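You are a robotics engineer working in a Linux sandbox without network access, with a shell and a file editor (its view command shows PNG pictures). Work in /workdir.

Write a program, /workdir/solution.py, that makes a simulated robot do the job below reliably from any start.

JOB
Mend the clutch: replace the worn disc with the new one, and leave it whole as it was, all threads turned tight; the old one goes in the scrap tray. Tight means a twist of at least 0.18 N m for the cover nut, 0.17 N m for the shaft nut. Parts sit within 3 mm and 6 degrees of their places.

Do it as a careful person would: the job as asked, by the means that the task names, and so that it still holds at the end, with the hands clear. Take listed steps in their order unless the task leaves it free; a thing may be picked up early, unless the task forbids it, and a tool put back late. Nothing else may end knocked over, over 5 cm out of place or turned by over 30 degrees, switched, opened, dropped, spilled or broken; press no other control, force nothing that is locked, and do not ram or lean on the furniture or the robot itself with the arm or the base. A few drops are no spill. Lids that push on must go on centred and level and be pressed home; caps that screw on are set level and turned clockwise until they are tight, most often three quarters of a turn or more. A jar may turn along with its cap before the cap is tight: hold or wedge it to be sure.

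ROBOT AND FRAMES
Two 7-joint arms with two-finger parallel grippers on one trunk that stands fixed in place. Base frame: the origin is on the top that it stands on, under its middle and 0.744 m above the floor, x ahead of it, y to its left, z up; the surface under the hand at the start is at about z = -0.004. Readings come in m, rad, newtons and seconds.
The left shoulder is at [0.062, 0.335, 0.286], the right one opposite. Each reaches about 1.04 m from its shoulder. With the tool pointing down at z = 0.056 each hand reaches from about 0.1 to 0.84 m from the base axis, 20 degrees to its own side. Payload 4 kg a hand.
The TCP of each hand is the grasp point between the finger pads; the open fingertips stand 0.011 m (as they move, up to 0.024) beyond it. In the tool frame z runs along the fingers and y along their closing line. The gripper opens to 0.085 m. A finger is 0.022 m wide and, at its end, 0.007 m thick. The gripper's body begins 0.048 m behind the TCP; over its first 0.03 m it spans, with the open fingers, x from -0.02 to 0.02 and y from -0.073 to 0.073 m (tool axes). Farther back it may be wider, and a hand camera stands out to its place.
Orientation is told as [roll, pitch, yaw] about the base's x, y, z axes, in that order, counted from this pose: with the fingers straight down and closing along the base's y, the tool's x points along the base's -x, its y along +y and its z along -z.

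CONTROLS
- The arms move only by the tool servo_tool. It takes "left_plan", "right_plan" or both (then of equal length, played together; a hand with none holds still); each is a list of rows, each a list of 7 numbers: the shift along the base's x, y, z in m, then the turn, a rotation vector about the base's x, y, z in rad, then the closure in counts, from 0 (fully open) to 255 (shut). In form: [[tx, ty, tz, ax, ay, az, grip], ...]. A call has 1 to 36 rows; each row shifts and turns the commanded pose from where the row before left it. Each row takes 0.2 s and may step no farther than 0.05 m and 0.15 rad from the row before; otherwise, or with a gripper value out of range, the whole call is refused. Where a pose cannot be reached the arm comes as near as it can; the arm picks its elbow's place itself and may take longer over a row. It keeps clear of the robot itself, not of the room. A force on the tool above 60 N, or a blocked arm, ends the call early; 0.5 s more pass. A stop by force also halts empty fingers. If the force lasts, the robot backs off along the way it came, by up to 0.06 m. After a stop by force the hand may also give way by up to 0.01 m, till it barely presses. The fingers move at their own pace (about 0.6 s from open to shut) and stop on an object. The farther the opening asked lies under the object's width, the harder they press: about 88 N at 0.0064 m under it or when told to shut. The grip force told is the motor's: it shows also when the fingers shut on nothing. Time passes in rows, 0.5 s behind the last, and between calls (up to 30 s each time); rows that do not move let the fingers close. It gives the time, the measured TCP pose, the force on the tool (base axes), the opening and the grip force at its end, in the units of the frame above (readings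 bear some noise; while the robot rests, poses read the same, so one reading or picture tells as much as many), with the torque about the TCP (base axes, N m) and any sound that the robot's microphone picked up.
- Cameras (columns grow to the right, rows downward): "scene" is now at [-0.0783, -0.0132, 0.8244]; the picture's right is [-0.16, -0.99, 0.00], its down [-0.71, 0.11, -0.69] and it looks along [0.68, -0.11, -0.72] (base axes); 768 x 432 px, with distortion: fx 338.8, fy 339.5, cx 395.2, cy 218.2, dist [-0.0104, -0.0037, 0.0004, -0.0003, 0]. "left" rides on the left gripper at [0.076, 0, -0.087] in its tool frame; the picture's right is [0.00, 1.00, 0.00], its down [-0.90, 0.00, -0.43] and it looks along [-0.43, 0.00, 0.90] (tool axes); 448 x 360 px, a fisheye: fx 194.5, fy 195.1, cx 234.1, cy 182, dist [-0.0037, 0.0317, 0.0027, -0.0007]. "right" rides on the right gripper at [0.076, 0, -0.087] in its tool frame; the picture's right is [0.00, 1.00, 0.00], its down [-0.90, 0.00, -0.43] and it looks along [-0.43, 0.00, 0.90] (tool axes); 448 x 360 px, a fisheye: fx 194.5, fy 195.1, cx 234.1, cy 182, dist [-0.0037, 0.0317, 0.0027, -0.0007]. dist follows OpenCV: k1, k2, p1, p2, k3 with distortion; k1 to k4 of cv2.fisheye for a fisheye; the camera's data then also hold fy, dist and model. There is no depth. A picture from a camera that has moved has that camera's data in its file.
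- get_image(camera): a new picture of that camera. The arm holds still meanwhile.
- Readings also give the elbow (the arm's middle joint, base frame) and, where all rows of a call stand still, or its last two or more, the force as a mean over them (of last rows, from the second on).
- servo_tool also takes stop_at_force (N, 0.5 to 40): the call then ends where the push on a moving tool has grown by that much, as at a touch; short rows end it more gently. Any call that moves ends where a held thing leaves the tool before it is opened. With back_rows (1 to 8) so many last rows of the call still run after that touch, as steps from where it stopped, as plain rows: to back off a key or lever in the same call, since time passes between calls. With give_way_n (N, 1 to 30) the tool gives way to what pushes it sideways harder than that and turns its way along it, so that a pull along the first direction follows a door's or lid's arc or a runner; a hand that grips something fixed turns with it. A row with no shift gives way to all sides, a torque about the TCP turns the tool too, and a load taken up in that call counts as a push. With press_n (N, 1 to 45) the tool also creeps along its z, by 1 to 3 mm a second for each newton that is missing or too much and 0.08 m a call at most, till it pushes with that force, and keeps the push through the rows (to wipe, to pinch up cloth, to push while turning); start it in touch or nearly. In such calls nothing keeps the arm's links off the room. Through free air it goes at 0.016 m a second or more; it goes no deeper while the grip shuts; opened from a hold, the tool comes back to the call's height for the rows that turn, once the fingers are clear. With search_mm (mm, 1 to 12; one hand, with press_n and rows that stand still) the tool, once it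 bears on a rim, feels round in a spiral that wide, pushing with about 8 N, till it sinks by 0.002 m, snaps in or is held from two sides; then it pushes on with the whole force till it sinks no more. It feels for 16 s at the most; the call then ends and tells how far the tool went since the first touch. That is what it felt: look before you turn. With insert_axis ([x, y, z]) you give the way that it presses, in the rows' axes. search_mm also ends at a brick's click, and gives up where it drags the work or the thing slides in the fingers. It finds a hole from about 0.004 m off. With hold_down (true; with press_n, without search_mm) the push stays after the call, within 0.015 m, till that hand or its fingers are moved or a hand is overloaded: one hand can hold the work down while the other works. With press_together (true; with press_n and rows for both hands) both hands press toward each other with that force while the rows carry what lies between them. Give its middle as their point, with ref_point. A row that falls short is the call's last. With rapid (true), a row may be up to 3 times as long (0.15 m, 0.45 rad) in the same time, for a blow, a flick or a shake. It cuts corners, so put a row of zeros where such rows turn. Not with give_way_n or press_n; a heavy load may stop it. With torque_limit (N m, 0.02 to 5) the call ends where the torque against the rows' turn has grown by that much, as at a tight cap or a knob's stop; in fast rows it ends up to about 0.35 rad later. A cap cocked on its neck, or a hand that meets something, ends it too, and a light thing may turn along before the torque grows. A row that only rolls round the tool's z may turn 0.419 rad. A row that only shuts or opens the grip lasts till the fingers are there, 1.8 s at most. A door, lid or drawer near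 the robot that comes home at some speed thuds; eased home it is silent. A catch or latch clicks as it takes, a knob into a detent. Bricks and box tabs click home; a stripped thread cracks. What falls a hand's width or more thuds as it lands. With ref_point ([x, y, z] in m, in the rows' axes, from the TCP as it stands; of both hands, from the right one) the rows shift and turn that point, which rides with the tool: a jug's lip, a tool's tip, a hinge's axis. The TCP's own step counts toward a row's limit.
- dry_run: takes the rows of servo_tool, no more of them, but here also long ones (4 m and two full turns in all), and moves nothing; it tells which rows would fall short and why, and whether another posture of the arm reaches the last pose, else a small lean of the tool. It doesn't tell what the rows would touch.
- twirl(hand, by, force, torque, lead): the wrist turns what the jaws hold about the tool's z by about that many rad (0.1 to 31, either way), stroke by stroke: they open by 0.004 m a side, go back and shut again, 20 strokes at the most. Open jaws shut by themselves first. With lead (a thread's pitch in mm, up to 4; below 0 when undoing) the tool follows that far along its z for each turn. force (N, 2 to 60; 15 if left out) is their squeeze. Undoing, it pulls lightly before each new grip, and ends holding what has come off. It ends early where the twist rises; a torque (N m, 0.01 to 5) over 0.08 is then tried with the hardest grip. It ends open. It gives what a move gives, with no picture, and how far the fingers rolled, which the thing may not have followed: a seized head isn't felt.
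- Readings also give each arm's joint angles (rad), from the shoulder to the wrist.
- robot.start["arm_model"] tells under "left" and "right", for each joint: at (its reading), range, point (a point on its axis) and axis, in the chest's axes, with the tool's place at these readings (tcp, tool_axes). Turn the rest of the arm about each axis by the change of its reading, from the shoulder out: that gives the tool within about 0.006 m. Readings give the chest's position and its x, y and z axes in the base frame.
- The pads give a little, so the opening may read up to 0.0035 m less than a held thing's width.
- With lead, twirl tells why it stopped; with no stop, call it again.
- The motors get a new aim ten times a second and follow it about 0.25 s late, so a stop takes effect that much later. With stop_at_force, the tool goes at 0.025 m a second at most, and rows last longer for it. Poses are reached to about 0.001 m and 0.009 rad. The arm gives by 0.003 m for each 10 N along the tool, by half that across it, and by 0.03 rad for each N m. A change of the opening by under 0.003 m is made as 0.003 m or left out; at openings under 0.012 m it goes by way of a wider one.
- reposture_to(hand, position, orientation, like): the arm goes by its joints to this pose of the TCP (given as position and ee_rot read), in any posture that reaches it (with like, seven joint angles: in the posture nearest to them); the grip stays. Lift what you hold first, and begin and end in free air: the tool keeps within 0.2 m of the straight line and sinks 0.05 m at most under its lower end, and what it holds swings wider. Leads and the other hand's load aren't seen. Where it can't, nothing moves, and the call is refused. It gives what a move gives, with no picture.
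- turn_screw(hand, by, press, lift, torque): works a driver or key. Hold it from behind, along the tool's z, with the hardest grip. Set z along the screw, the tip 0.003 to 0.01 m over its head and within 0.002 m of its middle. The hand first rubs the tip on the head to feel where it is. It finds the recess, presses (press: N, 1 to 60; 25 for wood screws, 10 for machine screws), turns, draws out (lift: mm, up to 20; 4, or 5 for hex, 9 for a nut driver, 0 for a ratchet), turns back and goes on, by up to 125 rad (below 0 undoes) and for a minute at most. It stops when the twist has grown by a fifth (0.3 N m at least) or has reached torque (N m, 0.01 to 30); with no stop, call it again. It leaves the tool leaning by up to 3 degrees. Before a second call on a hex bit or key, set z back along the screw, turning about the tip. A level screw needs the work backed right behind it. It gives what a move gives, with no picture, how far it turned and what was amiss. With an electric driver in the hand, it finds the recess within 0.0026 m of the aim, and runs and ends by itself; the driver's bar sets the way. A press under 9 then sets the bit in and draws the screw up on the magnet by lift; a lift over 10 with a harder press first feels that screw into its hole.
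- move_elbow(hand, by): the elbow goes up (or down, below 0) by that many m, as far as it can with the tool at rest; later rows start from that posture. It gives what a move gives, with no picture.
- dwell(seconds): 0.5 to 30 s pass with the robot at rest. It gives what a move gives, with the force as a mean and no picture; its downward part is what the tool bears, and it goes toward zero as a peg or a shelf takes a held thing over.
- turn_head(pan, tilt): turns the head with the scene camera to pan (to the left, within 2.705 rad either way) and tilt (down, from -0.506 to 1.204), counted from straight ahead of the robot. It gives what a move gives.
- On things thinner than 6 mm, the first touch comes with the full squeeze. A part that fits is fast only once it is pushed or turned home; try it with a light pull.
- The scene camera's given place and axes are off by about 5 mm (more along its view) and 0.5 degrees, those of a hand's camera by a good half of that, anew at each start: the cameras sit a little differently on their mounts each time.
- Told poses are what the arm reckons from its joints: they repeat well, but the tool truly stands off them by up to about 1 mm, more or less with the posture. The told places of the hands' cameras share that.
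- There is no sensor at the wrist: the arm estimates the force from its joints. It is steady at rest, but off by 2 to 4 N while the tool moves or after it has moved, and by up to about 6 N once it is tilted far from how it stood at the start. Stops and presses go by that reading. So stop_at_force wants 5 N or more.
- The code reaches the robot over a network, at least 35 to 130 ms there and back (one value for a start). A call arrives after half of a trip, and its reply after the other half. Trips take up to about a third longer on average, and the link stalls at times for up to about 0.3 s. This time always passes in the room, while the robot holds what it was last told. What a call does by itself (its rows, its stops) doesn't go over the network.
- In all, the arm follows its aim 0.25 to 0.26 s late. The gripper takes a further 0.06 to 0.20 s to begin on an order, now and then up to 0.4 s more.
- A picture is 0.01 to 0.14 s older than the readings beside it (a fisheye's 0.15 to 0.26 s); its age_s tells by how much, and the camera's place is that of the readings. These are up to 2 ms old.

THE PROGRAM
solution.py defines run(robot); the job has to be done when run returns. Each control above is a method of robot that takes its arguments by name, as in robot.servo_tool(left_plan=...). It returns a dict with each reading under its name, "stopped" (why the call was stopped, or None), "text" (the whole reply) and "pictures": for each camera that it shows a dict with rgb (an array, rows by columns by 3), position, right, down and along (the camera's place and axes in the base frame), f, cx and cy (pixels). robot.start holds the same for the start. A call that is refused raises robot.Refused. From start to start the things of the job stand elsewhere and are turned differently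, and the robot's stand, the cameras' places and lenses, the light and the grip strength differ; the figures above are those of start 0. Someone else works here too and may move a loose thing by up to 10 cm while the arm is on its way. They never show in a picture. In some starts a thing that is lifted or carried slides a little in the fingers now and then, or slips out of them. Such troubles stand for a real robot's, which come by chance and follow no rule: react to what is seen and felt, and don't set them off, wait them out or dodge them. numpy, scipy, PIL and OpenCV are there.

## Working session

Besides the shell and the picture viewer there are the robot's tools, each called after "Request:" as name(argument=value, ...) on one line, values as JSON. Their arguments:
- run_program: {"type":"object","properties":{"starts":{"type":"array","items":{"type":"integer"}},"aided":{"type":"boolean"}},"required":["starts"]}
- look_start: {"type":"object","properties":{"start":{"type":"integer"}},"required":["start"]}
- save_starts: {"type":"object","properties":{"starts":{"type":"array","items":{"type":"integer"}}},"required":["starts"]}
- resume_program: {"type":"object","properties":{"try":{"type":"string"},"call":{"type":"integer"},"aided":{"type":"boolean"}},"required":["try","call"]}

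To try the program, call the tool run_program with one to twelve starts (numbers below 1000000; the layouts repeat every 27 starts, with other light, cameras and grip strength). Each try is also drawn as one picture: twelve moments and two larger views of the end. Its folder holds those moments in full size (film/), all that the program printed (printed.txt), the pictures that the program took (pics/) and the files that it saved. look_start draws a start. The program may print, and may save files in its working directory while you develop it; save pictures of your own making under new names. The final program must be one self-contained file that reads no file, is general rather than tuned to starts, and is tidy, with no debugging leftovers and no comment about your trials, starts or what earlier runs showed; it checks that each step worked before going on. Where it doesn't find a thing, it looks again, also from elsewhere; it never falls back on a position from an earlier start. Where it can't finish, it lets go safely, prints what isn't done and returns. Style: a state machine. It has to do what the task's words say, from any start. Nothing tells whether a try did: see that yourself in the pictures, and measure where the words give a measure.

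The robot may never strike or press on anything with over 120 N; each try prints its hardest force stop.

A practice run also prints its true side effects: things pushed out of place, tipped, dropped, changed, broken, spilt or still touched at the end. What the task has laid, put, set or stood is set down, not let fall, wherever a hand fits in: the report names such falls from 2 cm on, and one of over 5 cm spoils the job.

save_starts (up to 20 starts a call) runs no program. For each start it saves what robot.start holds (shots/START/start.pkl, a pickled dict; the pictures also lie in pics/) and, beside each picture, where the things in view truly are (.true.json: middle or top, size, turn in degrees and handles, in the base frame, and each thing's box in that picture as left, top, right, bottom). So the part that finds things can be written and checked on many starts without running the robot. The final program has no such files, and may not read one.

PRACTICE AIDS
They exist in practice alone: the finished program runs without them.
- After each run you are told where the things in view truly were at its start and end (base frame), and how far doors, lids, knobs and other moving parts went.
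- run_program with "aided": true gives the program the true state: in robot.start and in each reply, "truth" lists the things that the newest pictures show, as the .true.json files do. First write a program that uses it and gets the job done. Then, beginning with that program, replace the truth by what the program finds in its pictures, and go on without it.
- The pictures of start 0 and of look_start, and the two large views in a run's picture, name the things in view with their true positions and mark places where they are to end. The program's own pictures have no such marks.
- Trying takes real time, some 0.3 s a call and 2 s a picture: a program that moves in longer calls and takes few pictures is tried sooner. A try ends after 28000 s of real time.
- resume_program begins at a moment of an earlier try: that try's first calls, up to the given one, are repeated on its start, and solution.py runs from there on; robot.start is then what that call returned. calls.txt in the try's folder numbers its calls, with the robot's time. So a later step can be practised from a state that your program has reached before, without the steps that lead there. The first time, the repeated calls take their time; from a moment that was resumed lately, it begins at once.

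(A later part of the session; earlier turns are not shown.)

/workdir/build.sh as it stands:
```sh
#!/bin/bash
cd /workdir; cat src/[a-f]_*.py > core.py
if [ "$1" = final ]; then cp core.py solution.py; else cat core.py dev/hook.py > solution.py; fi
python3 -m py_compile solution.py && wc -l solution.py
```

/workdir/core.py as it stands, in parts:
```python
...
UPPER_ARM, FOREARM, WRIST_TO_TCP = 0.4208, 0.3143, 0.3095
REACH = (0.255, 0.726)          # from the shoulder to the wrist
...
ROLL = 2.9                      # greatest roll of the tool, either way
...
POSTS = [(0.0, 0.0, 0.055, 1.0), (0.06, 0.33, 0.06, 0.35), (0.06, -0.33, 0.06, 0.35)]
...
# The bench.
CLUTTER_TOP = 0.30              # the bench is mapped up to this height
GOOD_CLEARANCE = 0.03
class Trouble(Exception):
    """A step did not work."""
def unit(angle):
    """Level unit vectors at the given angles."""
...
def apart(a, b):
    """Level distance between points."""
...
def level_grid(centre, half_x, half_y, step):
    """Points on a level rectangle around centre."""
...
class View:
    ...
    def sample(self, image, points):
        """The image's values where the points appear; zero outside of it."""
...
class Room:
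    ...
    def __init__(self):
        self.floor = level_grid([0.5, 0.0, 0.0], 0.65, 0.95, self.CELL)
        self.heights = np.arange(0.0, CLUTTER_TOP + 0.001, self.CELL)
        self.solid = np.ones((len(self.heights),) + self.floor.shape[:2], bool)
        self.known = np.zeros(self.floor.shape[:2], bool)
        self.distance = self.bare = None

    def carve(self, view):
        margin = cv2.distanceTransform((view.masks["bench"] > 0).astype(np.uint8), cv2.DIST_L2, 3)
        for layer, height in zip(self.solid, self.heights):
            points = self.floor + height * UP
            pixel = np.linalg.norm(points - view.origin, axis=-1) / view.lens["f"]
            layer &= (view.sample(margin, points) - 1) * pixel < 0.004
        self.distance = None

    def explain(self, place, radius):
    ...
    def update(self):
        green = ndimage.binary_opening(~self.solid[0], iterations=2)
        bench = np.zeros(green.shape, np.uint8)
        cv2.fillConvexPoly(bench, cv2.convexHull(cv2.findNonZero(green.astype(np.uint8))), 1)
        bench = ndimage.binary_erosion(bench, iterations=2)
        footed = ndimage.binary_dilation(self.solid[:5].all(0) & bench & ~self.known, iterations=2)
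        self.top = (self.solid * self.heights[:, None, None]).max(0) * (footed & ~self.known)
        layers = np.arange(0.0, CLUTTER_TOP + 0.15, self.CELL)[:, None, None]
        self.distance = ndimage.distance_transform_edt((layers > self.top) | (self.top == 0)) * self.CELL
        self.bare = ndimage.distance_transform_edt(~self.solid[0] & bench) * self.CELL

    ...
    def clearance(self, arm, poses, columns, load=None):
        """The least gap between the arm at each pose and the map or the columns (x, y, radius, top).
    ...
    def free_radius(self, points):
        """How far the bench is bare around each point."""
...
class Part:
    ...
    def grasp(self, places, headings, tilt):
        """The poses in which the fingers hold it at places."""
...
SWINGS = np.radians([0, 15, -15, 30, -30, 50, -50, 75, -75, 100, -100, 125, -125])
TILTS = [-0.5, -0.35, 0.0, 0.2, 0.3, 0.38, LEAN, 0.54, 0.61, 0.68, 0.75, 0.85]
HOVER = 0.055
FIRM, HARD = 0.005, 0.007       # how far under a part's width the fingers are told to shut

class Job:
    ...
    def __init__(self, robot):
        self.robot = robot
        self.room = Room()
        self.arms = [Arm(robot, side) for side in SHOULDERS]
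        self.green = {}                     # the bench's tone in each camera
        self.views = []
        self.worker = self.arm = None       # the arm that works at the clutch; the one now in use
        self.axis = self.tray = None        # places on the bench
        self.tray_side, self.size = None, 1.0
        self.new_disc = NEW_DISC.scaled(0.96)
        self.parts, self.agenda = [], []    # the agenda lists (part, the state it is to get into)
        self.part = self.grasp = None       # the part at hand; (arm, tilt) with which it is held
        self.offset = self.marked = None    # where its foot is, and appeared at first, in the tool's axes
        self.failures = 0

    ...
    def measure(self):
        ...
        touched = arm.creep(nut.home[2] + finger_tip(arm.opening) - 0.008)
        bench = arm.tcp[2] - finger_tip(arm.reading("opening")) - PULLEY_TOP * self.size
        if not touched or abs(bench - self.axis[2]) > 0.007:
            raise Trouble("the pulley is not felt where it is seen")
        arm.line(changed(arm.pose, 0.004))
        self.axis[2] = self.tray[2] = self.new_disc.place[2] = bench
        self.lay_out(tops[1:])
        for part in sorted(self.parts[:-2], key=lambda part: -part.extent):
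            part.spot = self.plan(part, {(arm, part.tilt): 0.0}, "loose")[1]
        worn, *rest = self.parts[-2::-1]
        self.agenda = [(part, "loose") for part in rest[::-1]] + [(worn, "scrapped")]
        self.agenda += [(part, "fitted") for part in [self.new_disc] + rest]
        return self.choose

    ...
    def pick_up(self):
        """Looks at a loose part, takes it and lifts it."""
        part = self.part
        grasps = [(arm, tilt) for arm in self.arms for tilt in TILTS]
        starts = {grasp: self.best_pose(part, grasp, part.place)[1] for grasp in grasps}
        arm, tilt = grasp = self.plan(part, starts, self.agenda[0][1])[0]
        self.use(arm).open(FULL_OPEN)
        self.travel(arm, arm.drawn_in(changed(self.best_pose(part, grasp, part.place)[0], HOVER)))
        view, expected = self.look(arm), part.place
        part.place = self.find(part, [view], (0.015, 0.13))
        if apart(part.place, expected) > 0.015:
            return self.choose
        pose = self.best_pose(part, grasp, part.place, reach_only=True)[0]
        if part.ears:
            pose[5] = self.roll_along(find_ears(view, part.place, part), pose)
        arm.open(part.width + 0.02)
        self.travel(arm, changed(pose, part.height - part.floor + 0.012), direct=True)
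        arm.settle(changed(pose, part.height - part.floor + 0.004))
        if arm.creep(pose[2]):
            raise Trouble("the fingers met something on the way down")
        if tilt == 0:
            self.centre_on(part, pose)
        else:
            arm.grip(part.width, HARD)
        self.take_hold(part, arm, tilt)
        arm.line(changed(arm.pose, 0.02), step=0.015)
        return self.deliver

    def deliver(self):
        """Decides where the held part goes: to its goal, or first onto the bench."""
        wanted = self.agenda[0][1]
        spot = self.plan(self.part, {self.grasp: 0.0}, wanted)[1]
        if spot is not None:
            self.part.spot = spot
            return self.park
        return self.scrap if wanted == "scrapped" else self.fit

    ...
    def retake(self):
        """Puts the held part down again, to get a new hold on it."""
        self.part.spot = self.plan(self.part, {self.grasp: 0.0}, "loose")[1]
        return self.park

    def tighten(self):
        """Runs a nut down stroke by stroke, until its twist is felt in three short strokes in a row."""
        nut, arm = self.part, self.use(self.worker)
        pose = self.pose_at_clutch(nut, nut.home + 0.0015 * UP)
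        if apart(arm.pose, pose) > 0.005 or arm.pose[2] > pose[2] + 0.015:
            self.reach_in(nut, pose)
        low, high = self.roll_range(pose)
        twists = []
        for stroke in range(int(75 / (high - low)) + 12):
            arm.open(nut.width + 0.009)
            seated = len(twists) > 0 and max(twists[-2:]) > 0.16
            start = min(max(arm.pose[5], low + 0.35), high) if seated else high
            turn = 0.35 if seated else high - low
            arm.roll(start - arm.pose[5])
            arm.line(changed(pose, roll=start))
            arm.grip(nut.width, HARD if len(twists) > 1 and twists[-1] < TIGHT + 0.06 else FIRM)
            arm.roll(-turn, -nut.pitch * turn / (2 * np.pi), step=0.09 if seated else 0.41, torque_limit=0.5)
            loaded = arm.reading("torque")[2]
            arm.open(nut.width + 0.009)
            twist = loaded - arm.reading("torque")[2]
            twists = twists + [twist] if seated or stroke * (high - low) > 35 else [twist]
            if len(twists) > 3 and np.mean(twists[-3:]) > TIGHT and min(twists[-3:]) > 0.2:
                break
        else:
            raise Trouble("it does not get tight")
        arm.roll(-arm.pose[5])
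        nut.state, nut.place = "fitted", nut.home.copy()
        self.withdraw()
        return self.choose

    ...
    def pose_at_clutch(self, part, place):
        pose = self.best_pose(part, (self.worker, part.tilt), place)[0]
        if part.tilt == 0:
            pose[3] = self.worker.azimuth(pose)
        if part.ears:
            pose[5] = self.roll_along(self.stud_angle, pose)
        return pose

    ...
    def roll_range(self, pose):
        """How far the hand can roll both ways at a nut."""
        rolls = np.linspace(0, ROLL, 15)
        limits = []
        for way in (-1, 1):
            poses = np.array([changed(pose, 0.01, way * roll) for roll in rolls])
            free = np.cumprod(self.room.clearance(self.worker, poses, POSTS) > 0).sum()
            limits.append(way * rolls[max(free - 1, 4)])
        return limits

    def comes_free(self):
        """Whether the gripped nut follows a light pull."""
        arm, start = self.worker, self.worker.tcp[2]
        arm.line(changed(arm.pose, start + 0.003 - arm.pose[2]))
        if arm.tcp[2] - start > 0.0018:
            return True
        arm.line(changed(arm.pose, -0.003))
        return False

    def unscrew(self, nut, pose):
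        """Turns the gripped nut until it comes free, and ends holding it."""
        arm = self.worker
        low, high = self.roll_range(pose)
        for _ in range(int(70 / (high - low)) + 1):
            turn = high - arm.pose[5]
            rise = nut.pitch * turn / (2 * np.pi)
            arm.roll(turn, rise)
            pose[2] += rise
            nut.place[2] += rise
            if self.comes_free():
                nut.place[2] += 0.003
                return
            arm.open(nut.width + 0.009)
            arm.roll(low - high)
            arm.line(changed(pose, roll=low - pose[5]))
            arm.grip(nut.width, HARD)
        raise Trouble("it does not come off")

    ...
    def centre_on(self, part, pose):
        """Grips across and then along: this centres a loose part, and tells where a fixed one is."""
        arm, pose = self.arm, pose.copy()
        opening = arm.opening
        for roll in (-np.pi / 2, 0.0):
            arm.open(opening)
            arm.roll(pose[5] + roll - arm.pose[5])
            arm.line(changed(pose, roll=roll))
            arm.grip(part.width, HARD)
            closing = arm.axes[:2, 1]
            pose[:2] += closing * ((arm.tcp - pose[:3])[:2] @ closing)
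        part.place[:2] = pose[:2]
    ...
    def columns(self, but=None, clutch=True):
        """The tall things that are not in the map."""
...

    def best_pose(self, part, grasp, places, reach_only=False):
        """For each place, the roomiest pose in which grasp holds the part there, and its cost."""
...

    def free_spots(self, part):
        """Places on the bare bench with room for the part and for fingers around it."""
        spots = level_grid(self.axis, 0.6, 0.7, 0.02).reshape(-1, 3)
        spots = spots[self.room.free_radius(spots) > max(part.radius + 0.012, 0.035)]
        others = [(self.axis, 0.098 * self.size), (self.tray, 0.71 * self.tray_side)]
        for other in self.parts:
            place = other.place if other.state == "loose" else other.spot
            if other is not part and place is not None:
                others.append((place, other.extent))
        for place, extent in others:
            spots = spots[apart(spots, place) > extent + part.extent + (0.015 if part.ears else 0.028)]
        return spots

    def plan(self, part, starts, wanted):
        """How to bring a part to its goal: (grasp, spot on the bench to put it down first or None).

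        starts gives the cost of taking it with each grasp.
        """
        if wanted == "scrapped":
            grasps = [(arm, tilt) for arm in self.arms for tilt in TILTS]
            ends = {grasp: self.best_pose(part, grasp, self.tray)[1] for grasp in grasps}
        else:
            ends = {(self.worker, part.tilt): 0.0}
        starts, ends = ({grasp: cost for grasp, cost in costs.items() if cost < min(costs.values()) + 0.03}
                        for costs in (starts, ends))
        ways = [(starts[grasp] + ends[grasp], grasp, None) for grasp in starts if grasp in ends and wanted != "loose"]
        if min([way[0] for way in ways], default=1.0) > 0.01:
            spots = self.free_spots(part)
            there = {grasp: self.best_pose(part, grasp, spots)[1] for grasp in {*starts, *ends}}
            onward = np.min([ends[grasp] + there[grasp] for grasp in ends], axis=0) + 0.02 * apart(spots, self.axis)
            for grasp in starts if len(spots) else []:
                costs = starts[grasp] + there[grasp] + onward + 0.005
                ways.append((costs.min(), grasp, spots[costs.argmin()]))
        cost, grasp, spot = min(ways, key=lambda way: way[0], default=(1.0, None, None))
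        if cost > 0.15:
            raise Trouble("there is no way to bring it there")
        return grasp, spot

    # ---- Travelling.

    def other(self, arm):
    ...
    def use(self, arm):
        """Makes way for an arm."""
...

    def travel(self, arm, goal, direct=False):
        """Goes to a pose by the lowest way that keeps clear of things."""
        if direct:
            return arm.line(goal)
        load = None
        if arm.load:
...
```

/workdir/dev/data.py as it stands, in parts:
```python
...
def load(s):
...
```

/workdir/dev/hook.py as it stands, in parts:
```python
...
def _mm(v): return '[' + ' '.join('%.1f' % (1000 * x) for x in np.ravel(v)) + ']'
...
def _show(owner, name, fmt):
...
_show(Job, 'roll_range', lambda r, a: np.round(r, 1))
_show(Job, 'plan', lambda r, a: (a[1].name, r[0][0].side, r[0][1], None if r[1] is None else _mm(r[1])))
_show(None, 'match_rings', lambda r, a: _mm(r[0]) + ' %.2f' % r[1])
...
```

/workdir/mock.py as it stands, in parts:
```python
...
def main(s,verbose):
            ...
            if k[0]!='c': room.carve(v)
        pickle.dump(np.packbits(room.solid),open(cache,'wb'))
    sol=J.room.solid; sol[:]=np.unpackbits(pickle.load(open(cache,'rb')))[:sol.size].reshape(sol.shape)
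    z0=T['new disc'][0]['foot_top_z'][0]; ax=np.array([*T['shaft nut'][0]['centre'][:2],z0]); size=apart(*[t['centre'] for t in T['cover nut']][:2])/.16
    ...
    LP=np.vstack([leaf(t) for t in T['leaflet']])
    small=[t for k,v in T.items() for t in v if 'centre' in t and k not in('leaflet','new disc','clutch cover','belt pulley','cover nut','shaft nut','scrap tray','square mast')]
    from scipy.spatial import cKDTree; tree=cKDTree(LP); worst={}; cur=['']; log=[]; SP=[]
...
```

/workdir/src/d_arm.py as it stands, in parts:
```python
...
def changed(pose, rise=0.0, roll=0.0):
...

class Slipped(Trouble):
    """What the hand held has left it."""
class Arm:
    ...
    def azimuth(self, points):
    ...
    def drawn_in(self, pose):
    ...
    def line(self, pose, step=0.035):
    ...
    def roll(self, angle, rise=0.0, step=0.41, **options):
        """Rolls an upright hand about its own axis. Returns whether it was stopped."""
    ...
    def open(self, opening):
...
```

View /workdir/v/a.png

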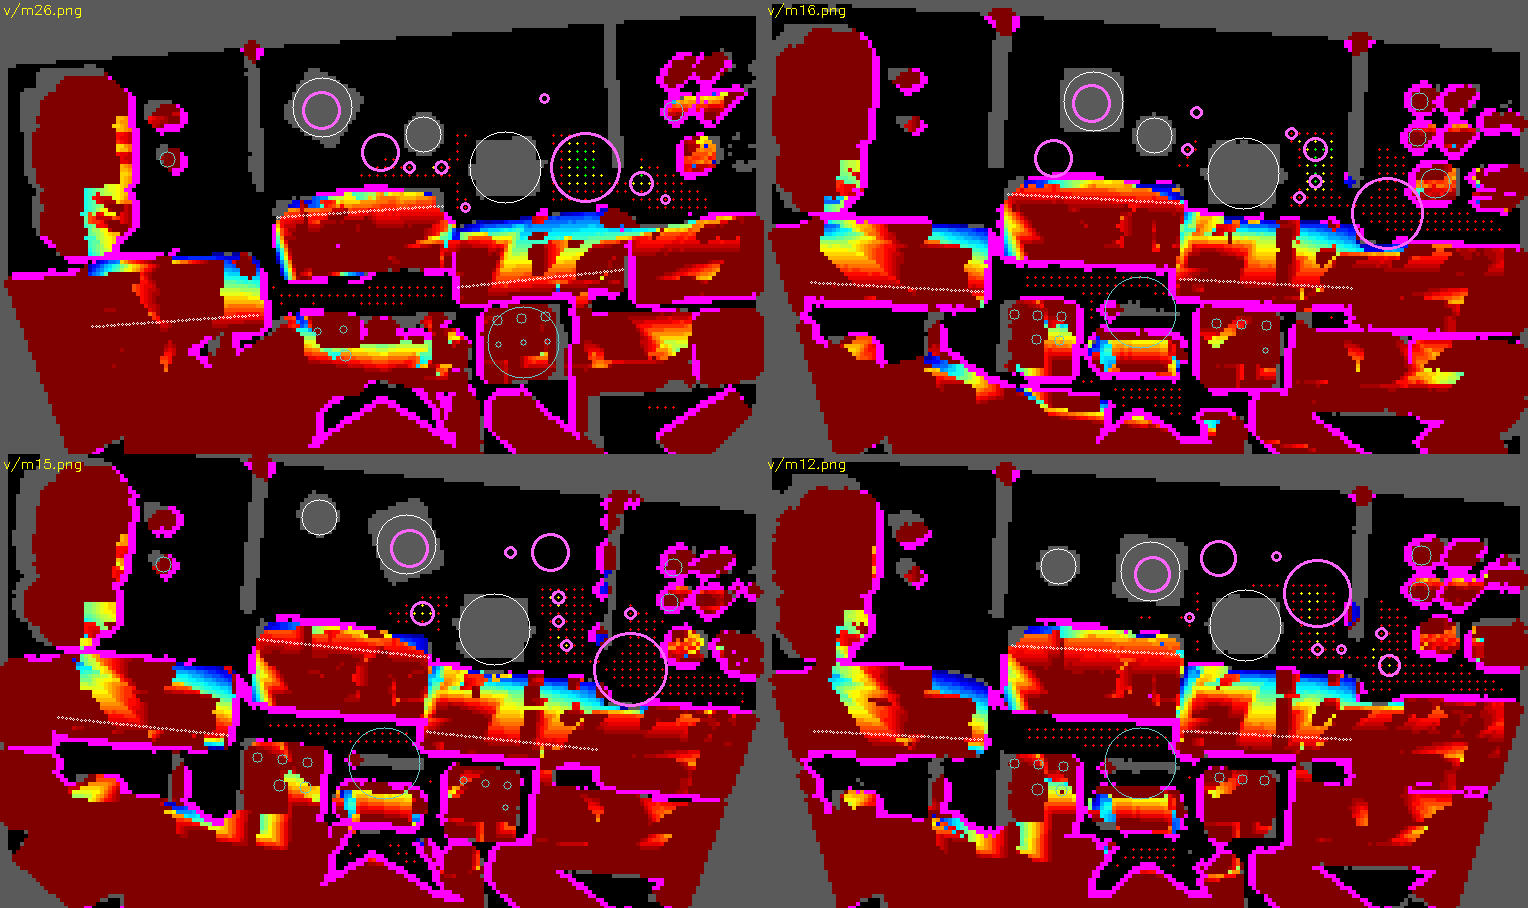

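```bash
cd /workdir && python3 - <<'E'
import re
def sub(f,old,new,n=1):
    s=open(f).read(); assert s.count(old)>=1,(f,old); open(f,'w').write(s.replace(old,new) if n==0 else s.replace(old,new,n))
def between(f,a,b,new):
    s=open(f).read(); i=s.index(a); j=s.index(b,i); open(f,'w').write(s[:i]+new+s[j:])
open('ed.py','w').write('''def sub(f,old,new,n=1):
    f='src/'+{'a':'a_head','b':'b_vision','c':'c_room','d':'d_arm','e':'e_parts','f':'f_job'}[f]+'.py' if len(f)==1 else f
    s=open(f).read(); assert s.count(old)>=1,(f,old); open(f,'w').write(s.replace(old,new) if n==0 else s.replace(old,new,n))
def between(f,a,b,new):
    f='src/'+{'a':'a_head','b':'b_vision','c':'c_room','d':'d_arm','e':'e_parts','f':'f_job'}[f]+'.py' if len(f)==1 else f
    s=open(f).read(); i=s.index(a); j=s.index(b,i) if b else len(s); open(f,'w').write(s[:i]+new+s[j:])
''')
exec(open('ed.py').read())
sub('a','CLUTTER_TOP = 0.30 ','CLUTTER_TOP = 0.28 ')
sub('c','''        self.known = np.zeros''','''        self.taped = np.zeros(self.floor.shape[:2], np.float32)
        self.known = np.zeros''')
sub('c','''            layer &= (view.sample(margin, points) - 1) * pixel < 0.004
''','''            layer &= (view.sample(margin, points) - 1) * pixel < 0.004
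        self.taped += view.sample(view.masks["amber"], self.floor)
''')
between('c','        footed = ndimage','        layers =','''        flat = ndimage.binary_dilation(self.taped > 1.5, iterations=2) & ~self.solid[2:5].all(0)
        footed = ndimage.binary_dilation(self.solid[:5].all(0) & bench & ~self.known, iterations=2)
        self.top = (self.solid * self.heights[:, None, None]).max(0) * (footed & ~self.known)
''')
sub('c','distance_transform_edt(~self.solid[0] & bench)','distance_transform_edt((flat | ~self.solid[0]) & bench)')
sub('d','''class Slipped''','''def rolled(pose, roll):
    return changed(pose, roll=roll - pose[5])


class Slipped''')
between('f','    def best_pose(','    def free_spots','''    def best_pose(self, part, grasp, places, as_now=False):
        """For each place, the roomiest pose in which grasp holds the part there, and its cost.

        With as_now, the hand keeps its heading if it can.
        """
        arm, tilt = grasp
        places = np.asarray(places)
        poses = part.grasp(places[..., None, :], arm.azimuth(places)[..., None] + SWINGS * (tilt != 0), tilt)
        poses[..., 5] = np.clip(SWINGS, -1.3, 2.2) * (tilt == 0)
        trials = [poses] + [arm.drawn_in(changed(poses, rise)) for rise in (HOVER, 0.12, 0.18)]
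        trials += [changed(poses, roll=-np.pi / 2)] * (tilt == 0)
        on_bench = bool(np.all(places[..., 2] < self.axis[2] + 0.02))
        room = self.room.clearance(arm, np.stack(trials), self.columns(but=part, clutch=on_bench)).min(0)
        if part.ears and on_bench:
            ear = (part.ears - 0.008) * unit(poses[..., 3] + poses[..., 5] + np.pi / 2)
            free = np.minimum(*(self.room.free_radius(places[..., None, :] + way * ear) for way in (-1, 1)))
            room = np.minimum(room, 2 * free - 0.03)
        cost = np.maximum(GOOD_CLEARANCE - room, 0) ** 2 / GOOD_CLEARANCE + 0.002 * (abs(SWINGS) + abs(tilt - part.tilt))
        if as_now:
            cost = cost + 0.05 * abs(poses - arm.pose)[..., 3:].sum(-1)
        best = cost.argmin(-1)[..., None]
        return np.take_along_axis(poses, best[..., None], -2)[..., 0, :], np.take_along_axis(cost, best, -1)[..., 0]

''')
sub('f','reach_only=True','as_now=True',0)
between('f','    def free_spots','    # ---- Travelling','''    def free_spots(self, part):
        """Places on the bare bench with room for the part and for fingers around it."""
        spots = level_grid(self.axis, 0.6, 0.7, 0.02).reshape(-1, 3)
        spots = spots[self.room.free_radius(spots) > max(part.radius + 0.012, 0.035)]
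        others = [(self.axis, 0.098 * self.size), (self.tray, 0.71 * self.tray_side)]
        for other in self.parts:
            place = other.place if other.state == "loose" else other.spot
            if other is not part and place is not None:
                others.append((place, other.extent))
        for place, extent in others:
            spots = spots[apart(spots, place) > extent + part.extent + (0.012 if part.ears else 0.026)]
        return spots

    def spot_costs(self, part, grasp, spots):
        arm, tilt = grasp
        costs = np.full(len(spots), np.inf)
        near = apart(spots, arm.shoulder) < REACH[1] + WRIST_TO_TCP * abs(np.sin(tilt))
        costs[near] = self.best_pose(part, grasp, spots[near])[1] if near.any() else []
        return costs + 0.01 * apart(spots, self.axis)

    def parking_spot(self, part, grasp):
        spots = self.free_spots(part)
        costs = self.spot_costs(part, grasp, spots)
        if min(costs, default=np.inf) > TOO_COSTLY:
            raise Trouble("there is no room to put it down")
        return spots[costs.argmin()]

    def grasp_costs(self, part, place):
        return np.array([self.best_pose(part, grasp, place)[1] for grasp in self.grasps])

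    def only(self, grasp):
        return np.array([0.0 if other == grasp else np.inf for other in self.grasps])

    def route(self, part, starts):
        """How to bring a part to its goal, given the cost of having it in each grasp.

        Returns the grasp, and the spot where it is to be put down for another grasp, if it is.
        """
        scrap = self.agenda[0][1] == "scrapped"
        ends = self.grasp_costs(part, self.tray) if scrap else self.only((self.worker, part.tilt))
        onward, spots = ends, self.free_spots(part)
        if part.tilt and (starts + ends).min() > RELAY and len(spots):
            there = np.array([self.spot_costs(part, grasp, spots) for grasp in self.grasps])
            for _ in range(2):
                by_spot = there + (there + onward[:, None]).min(0) + RELAY
                onward = np.minimum(ends, by_spot.min(1))
        best = (starts + onward).argmin()
        if starts[best] + onward[best] > TOO_COSTLY:
            raise Trouble("there is no way to bring it there")
        return self.grasps[best], None if onward[best] == ends[best] else spots[by_spot[best].argmin()]

''')
sub('f','HOVER = 0.055','HOVER = 0.055\nRELAY, TOO_COSTLY = 0.008, 0.4  # planning costs; a pose that only just keeps clear costs GOOD_CLEARANCE')
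sub('f','        self.green = {}  ','        self.grasps = [(arm, tilt) for arm in self.arms for tilt in TILTS]\n        self.green = {}  ')
sub('f','part.spot = self.plan(part, {(arm, part.tilt): 0.0}, "loose")[1]','part.spot = self.parking_spot(part, (arm, part.tilt))')
between('f','        grasps = [(arm, tilt) for arm in self.arms for tilt in TILTS]\n        starts = {','        self.use(arm).open','''        arm, tilt = grasp = self.route(part, self.grasp_costs(part, part.place))[0]
''')
between('f','        spot = self.plan(self.part, {self.grasp','        if spot is not None','''        spot = self.part.spot if wanted == "loose" else self.route(self.part, self.only(self.grasp))[1]
''')
sub('f','self.plan(self.part, {self.grasp: 0.0}, "loose")[1]','self.parking_spot(self.part, self.grasp)')
sub('f','''        if part.tilt == 0:
            pose[3] = self.worker.azimuth(pose)
''','')
sub('f','arm.line(changed(pose, roll=start))','arm.line(rolled(pose, start))')
sub('f','arm.line(changed(pose, roll=low - pose[5]))','arm.line(rolled(pose, low))')
sub('f','        arm.roll(-arm.pose[5])\n','        arm.roll(pose[5] - arm.pose[5])\n')
between('f','        rolls = np.linspace(0, ROLL, 15)','    def comes_free','''        limits = []
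        for end in (-ROLL, ROLL):
            rolls = np.linspace(pose[5], end, 15)
            poses = np.array([rolled(changed(pose, 0.01), roll) for roll in rolls])
            free = np.cumprod(self.room.clearance(self.worker, poses, POSTS) > 0).sum()
            limits.append(rolls[max(free - 1, 3)])
        return limits

''')
sub('f','''            arm.roll(pose[5] + roll - arm.pose[5])
            arm.line(changed(pose, roll=roll))''','''            arm.line(changed(pose, roll=roll))''')
sub('f','self.travel(arm, changed(pose, part.height - part.floor + 0.012), direct=True)','arm.line(changed(pose, part.height - part.floor + 0.012))')
sub('f','''goal, direct=False):''','''goal):''')
sub('f','''        if direct:
            return arm.line(goal)
''','')
sub('dev/hook.py',"_show(Job, 'plan', lambda r, a: (a[1].name, r[0][0].side, r[0][1], None if r[1] is None else _mm(r[1])))","_show(Job, 'route', lambda r, a: (r[0][0].side, r[0][1], None if r[1] is None else _mm(r[1])))\n_show(Job, 'parking_spot', lambda r, a: (a[1].name, _mm(r[:2])))")
sub('mock.py',"pickle.dump(np.packbits(room.solid),open(cache,'wb'))","pickle.dump((np.packbits(room.solid),room.taped),open(cache,'wb'))")
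sub('mock.py',"sol[:]=np.unpackbits(pickle.load(open(cache,'rb')))","bits,J.room.taped=pickle.load(open(cache,'rb')); sol[:]=np.unpackbits(bits)")
sub('mock.py',"'square mast')]","'square mast') and max(t['size'][:2])<.12]")
E
rm /tmp/room*.pkl; cat > all.sh <<'E'
./build.sh >/dev/null; (python3 mock.py $(seq 0 13) > /tmp/a.txt 2>&1 & python3 mock.py $(seq 14 26) > /tmp/b.txt 2>&1; wait) ; cat /tmp/a.txt /tmp/b.txt | uniq -c | cut -c6-260
E
M=1 bash all.sh
```

```text
 1 0 right cpu 3 min 21 {} ['worn disR0.5@0.76,0.13']
 1 1 right cpu 4 min 15 {} ['worn disR0.5@0.82,-0.07']
 1 2 right cpu 5 min 13 {'pick_up new disc': 13, 'park new disc': 14} ['worn disR0.5@0.78,0.06', 'new discL0.7@0.81,-0.09']
 1 3 right cpu 7 min 13 {'pick_up new disc': 12} ['worn disR0.5@0.78,-0.08', 'new discL0.4@0.79,0.11']
 1 4 right cpu 4 min -1000 {'park cover nut': -1000} ['worn disR0.5@0.85,-0.05']
 1 5 right cpu 6 min 9 {'park cover nut': 8} ['worn disR0.5@0.76,0.03', 'worn disR0.6@0.89,-0.09', 'new discL0.6@0.76,0.16']
 1 6 right cpu 3 min 31 {} ['worn disR0.5@0.79,0.02', 'worn disL0.4@0.84,0.28']
 1 7 left cpu 3 min 33 {} ['worn disL0.5@0.20,-0.01']
 1 8 right cpu 3 min -1000 {'park cover nut': -1000} ['worn disR0.5@0.81,-0.04', 'worn disL0.5@0.85,0.15']
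 1 9 right cpu 5 min 24 {} ['worn disR0.5@0.82,-0.09', 'new discL0.2@0.76,0.09']
 1 10 right cpu 4 min 20 {} ['worn disR0.5@0.82,-0.01', 'worn disL0.5@0.77,0.23', 'new discR0.6@0.86,-0.23']
 1 11 right cpu 8 min 19 {} ['worn disR0.5@0.80,0.01', 'new discL0.5@0.76,0.20', 'new discR0.6@0.89,-0.27']
 1 12 right cpu 7 min 14 {'pick_up new disc': 13} ['coverR0.0@0.62,-0.57(!3)', 'worn disR0.5@0.80,-0.02', 'new discL0.3@0.74,0.15', 'new discR0.8@0.88,-0.38']
 1 13 right cpu 4 min 8 {'pick_up pulley': 7} ['worn disR0.5@0.78,-0.10', 'new discL0.3@0.77,0.09']
 1 14 right cpu 4 min 38 {} ['coverR0.0@0.64,-0.55(!9)', 'worn disR0.5@0.79,-0.04', 'worn disL0.5@0.86,0.23']
 1 15 right cpu 8 min -1000 {'park cover nut': -1000, 'pick_up new disc': 6, 'pick_up cover nut': -1000} ['coverR0.0@0.57,-0.62(!-8)', 'worn disR0.5@0.87,-0.06', 'new discL0.7@0.80,0.23', 'new discL0.2@0.78,0.12']
 1 16 right cpu 4 min 6 {'scrap worn disc': 6} ['worn disR0.5@0.90,-0.30', 'worn disR0.8@0.84,0.12']
 1 17 right cpu 3 min 42 {} ['worn disR0.5@0.74,-0.06']
 1 18 right cpu 5 min -1000 {'park cover nut': -1000, 'pick_up cover nut': -1000} ['worn disR0.5@0.75,-0.12', 'new discL0.3@0.74,0.07']
 1 19 right cpu 5 min 29 {} ['worn disR0.5@0.82,-0.05', 'new discL0.3@0.77,0.13']
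 1 20 right cpu 2 min 22 {} ['worn disR0.5@0.82,0.02']
 1 21 left cpu 3 min 38 {} ['worn disL0.5@0.16,-0.07']
 1 22 right cpu 3 min -1000 {'park spacer': -1000, 'pick_up spacer': -1000} ['worn disR0.5@0.78,0.08']
 1 23 right cpu 6 min 19 {} ['worn disR0.5@0.79,0.00', 'new discL0.3@0.76,0.18', 'new discR0.5@0.86,-0.30']
 1 24 right cpu 3 min -1000 {'park spacer': -1000, 'pick_up spacer': -1000} ['worn disR0.5@0.74,0.16']
 1 25 right cpu 3 min 37 {} ['worn disR0.5@0.17,0.07']
 1 26 right cpu 4 min 33 {} ['worn disR0.5@0.86,-0.03', 'worn disL0.6@0.83,0.16']
```

```bash
cd /workdir && python3 - <<'E'
exec(open('ed.py').read())
sub('f','< REACH[1] + WRIST_TO_TCP * abs(np.sin(tilt))','< REACH[1] - 0.012 + WRIST_TO_TCP * abs(np.sin(tilt))')
E
./build.sh; L=1 python3 mock.py 4 22 | cut -c1-100
cat > lg.sh <<'E'
#!/bin/bash
# lg.sh run start [from-pattern] [n]: brief log, or the lines after a pattern
f=$(ls -d runs/*$1_start$2 | tail -1)/log.txt
if [ -z "$3" ]; then grep -E '^(==|!!|Trace|[A-Za-z]*Error|  File)' $f | grep -v '^== deliver' | sed 's/^== //; s/ t=/ /; s/ call / #/' | tr '\n' ';' | cut -c1-3500; echo
else grep -m${5:-1} -A${4:-30} -E "$3" $f | tail -n $((${4:-30}+1)) | cut -c1-230; fi
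E
chmod +x lg.sh
```

```text
1354 solution.py
4 right cpu 3 min 20 {} shaft nuR0.0@0.71,-0.09 pulleyR0.0@0.67,-0.57 spacerR0.0@0.63,-0.63 cover nu
22 right cpu 2 min 33 {} shaft nuR0.0@0.59,-0.64 pulleyR0.0@0.67,-0.58 spacerR0.0@0.71,-0.64 cover n
```

Request:
run_program(starts=[0,7,9], aided=true)

```text
start 0: the program ran to its end; ended at 782 s after 490 calls; force stops 0; side effects: none; picture: runs/015_start0/film.png
truly, at the start (base frame, m): new disc middle [0.768, -0.04, 0.006], turned -172.0 degrees; clutch cover middle [0.646, -0.316, 0.064], turned 88.0 degrees; belt pulley middle [0.646, -0.316, 0.106], turned 88.0 degrees; cover nut middle [0.643, -0.39, 0.057], turned -117.0 degrees; cover nut middle [0.649, -0.242, 0.057], turned -55.0 degrees; shaft nut middle [0.646, -0.316, 0.123], turned 55.0 degrees; leaflet middle [0.519, 0.059, 0.135], turned -92.0 degrees; leaflet middle [0.43, -0.377, 0.135], turned 88.0 degrees; felt washer middle [0.282, 0.136, 0.015], turned -92.0 degrees; tension nut middle [0.26, -0.372, 0.013], turned -92.0 degrees; tension nut middle [0.262, -0.316, 0.013], turned -92.0 degrees; felt washer middle [0.284, 0.194, 0.015], turned -92.0 degrees; tension nut middle [0.265, -0.259, 0.013], turned -92.0 degrees; eyelet bar middle [0.296, -0.062, 0.005], turned -92.0 degrees; tension disc middle [0.224, 0.138, 0.014], turned -92.0 degrees; felt washer middle [0.286, 0.252, 0.015], turned -92.0 degrees
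truly, at the end (base frame, m): new disc middle [0.646, -0.316, 0.04], turned -166.0 degrees; clutch spring middle [0.646, -0.317, 0.058], turned 72.0 degrees; clutch cover middle [0.737, -0.468, 0.019], turned 69.0 degrees; spacer collar middle [0.768, -0.605, 0.002], turned 62.0 degrees; belt pulley middle [0.707, -0.136, 0.004], turned 103.0 degrees; cover nut middle [0.605, -0.516, 0.006], turned 113.0 degrees; cover nut middle [0.626, -0.615, 0.006], turned 87.0 degrees; shaft nut middle [0.646, -0.557, 0.004], turned -129.0 degrees; worn disc middle [0.764, 0.141, 0.01], turned 84.0 degrees; scrap tray top [0.769, 0.137, 0.0], turned 82.0 degrees; leaflet middle [0.43, -0.377, 0.135], turned 88.0 degrees; overlock cone middle [0.739, -0.75, 0.042], turned 88.0 degrees; square mast middle [0.627, -0.796, 0.107], turned 88.0 degrees; overlock cone middle [0.829, -0.753, 0.042], turned 88.0 degrees; mast block middle [0.627, -0.796, 0.01], turned 88.0 degrees; leaflet middle [0.411, 0.544, 0.135], turned 88.0 degrees
fit new disc: it slipped out of the fingers
fit cover: it slipped out of the fingers
recover cover: the right arm could not go on
recover cover: the right arm could not go on
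recover cover: the right arm could not go on
recover cover: the right arm could not go on
recover cover: the right arm could not go on
recover cover: the right arm could not go on
recover cover: the right arm could not go on
recover cover: the right arm could not go on
Not done: cover is not fitted; cover nut is not fitted; cover nut is not fitted; spacer is not fitted; pulley is not fitted; shaft nut is not fitted
give_up cover: the right arm could not go on

start 7: the program ran to its end; ended at 1055 s after 668 calls; force stops 0; side effects: none; picture: runs/015_start7/film.png
truly, at the start (base frame, m): new disc middle [0.059, -0.202, 0.009], turned 127.0 degrees; clutch cover middle [0.303, 0.179, 0.071], turned -96.0 degrees; belt pulley middle [0.303, 0.179, 0.117], turned -96.0 degrees; cover nut middle [0.311, 0.259, 0.065], turned -84.0 degrees; cover nut middle [0.295, 0.1, 0.064], turned -96.0 degrees; shaft nut middle [0.303, 0.179, 0.135], turned -96.0 degrees; scrap tray top [0.201, -0.021, 0.002], turned -80.0 degrees; leaflet middle [0.522, 0.227, 0.137], turned -96.0 degrees; leaflet middle [0.406, -0.203, 0.137], turned 84.0 degrees; scrap tray middle [0.201, -0.021, 0.009], turned -80.0 degrees
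truly, at the end (base frame, m): new disc middle [0.303, 0.18, 0.045], turned -51.0 degrees; clutch spring middle [0.104, 0.139, 0.007], turned 43.0 degrees; clutch cover middle [0.302, 0.4, 0.023], turned -75.0 degrees; spacer collar middle [0.061, 0.86, 0.004], turned 87.0 degrees; belt pulley middle [0.184, -0.201, 0.007], turned -110.0 degrees; cover nut middle [0.362, 0.519, 0.009], turned 6.0 degrees; cover nut middle [0.241, 0.518, 0.009], turned 64.0 degrees; shaft nut middle [0.604, -0.102, 0.006], turned 114.0 degrees; worn disc middle [0.201, -0.02, 0.013], turned 123.0 degrees; scrap tray top [0.201, -0.021, 0.002], turned -80.0 degrees; square mast middle [0.351, 0.657, 0.114], turned -96.0 degrees; overlock cone middle [0.237, 0.618, 0.049], turned -96.0 degrees; thread reel middle [0.138, -0.648, 0.007], turned -96.0 degrees; leaflet middle [0.484, -0.694, 0.137], turned -96.0 degrees; mast block middle [0.351, 0.657, 0.013], turned -96.0 degrees
the spring has slid in the fingers: taking it anew
the spring has slid in the fingers: taking it anew
the spring has slid in the fingers: taking it anew
pick_up spring: it is not where it was
search spring: there is no way for the arm
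search spring: there is no way for the arm
search spring: there is no way for the arm
search spring: there is no way for the arm
search spring: there is no way for the arm
search spring: there is no way for the arm
search spring: there is no way for the arm
search spring: there is no way for the arm
Not done: spring is not fitted; cover is not fitted; cover nut is not fitted; cover nut is not fitted; spacer is not fitted; pulley is not fitted; shaft nut is not fitted

start 9: the program ran to its end; ended at 2777 s after 1925 calls; force stops 0; side effects: none; picture: runs/015_start9/film.png
truly, at the start (base frame, m): clutch cover middle [0.677, -0.249, 0.06], turned 92.0 degrees; belt pulley middle [0.677, -0.249, 0.103], turned 92.0 degrees; cover nut middle [0.679, -0.324, 0.053], turned 92.0 degrees; cover nut middle [0.675, -0.174, 0.054], turned -144.0 degrees; shaft nut middle [0.677, -0.249, 0.121], turned -35.0 degrees; scrap tray top [0.828, -0.083, -0.004], turned -152.0 degrees; leaflet middle [0.465, -0.325, 0.131], turned 92.0 degrees; leaflet middle [0.526, 0.117, 0.131], turned -88.0 degrees; felt washer middle [0.284, 0.176, 0.011], turned -88.0 degrees; tension nut middle [0.294, -0.275, 0.009], turned -88.0 degrees; tension nut middle [0.293, -0.218, 0.009], turned -88.0 degrees; eyelet bar middle [0.31, -0.019, 0.002], turned -88.0 degrees; tension nut middle [0.296, -0.332, 0.009], turned -88.0 degrees; tension disc middle [0.225, 0.175, 0.01], turned -88.0 degrees; felt washer middle [0.282, 0.235, 0.011], turned -88.0 degrees; tension disc middle [0.223, 0.234, 0.01], turned -88.0 degrees
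truly, at the end (base frame, m): new disc middle [0.677, -0.249, 0.036], turned -153.0 degrees; clutch cover middle [0.677, -0.249, 0.06], turned 91.0 degrees; spacer collar middle [0.718, -0.569, -0.002], turned 164.0 degrees; belt pulley middle [0.657, -0.529, 0.0], turned 66.0 degrees; cover nut middle [0.679, -0.324, 0.053], turned -129.0 degrees; worn disc middle [0.83, -0.078, 0.006], turned 88.0 degrees; scrap tray top [0.828, -0.083, -0.004], turned -152.0 degrees; leaflet middle [0.43, -0.766, 0.131], turned -88.0 degrees; leaflet middle [0.385, 0.593, 0.131], turned 92.0 degrees; pocket sample middle [0.163, -0.633, 0.01], turned -88.0 degrees; waistband patch middle [0.26, -0.63, 0.01], turned -88.0 degrees; trims board middle [0.211, -0.842, 0.01], turned -88.0 degrees; zip sample middle [0.205, -0.547, 0.012], turned -88.0 degrees
the cover nut has slid in the fingers: taking it anew
tighten cover nut: it does not get tight
tighten cover nut: it does not get tight
tighten cover nut: it does not get tight
tighten cover nut: it does not get tight
tighten cover nut: it does not get tight
tighten cover nut: it does not get tight
tighten cover nut: it does not get tight
tighten cover nut: it does not get tight
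tighten cover nut: it does not get tight
Not done: cover nut is not fitted; cover nut is not fitted; spacer is not fitted; pulley is not fitted; shaft nut is not fitted
```

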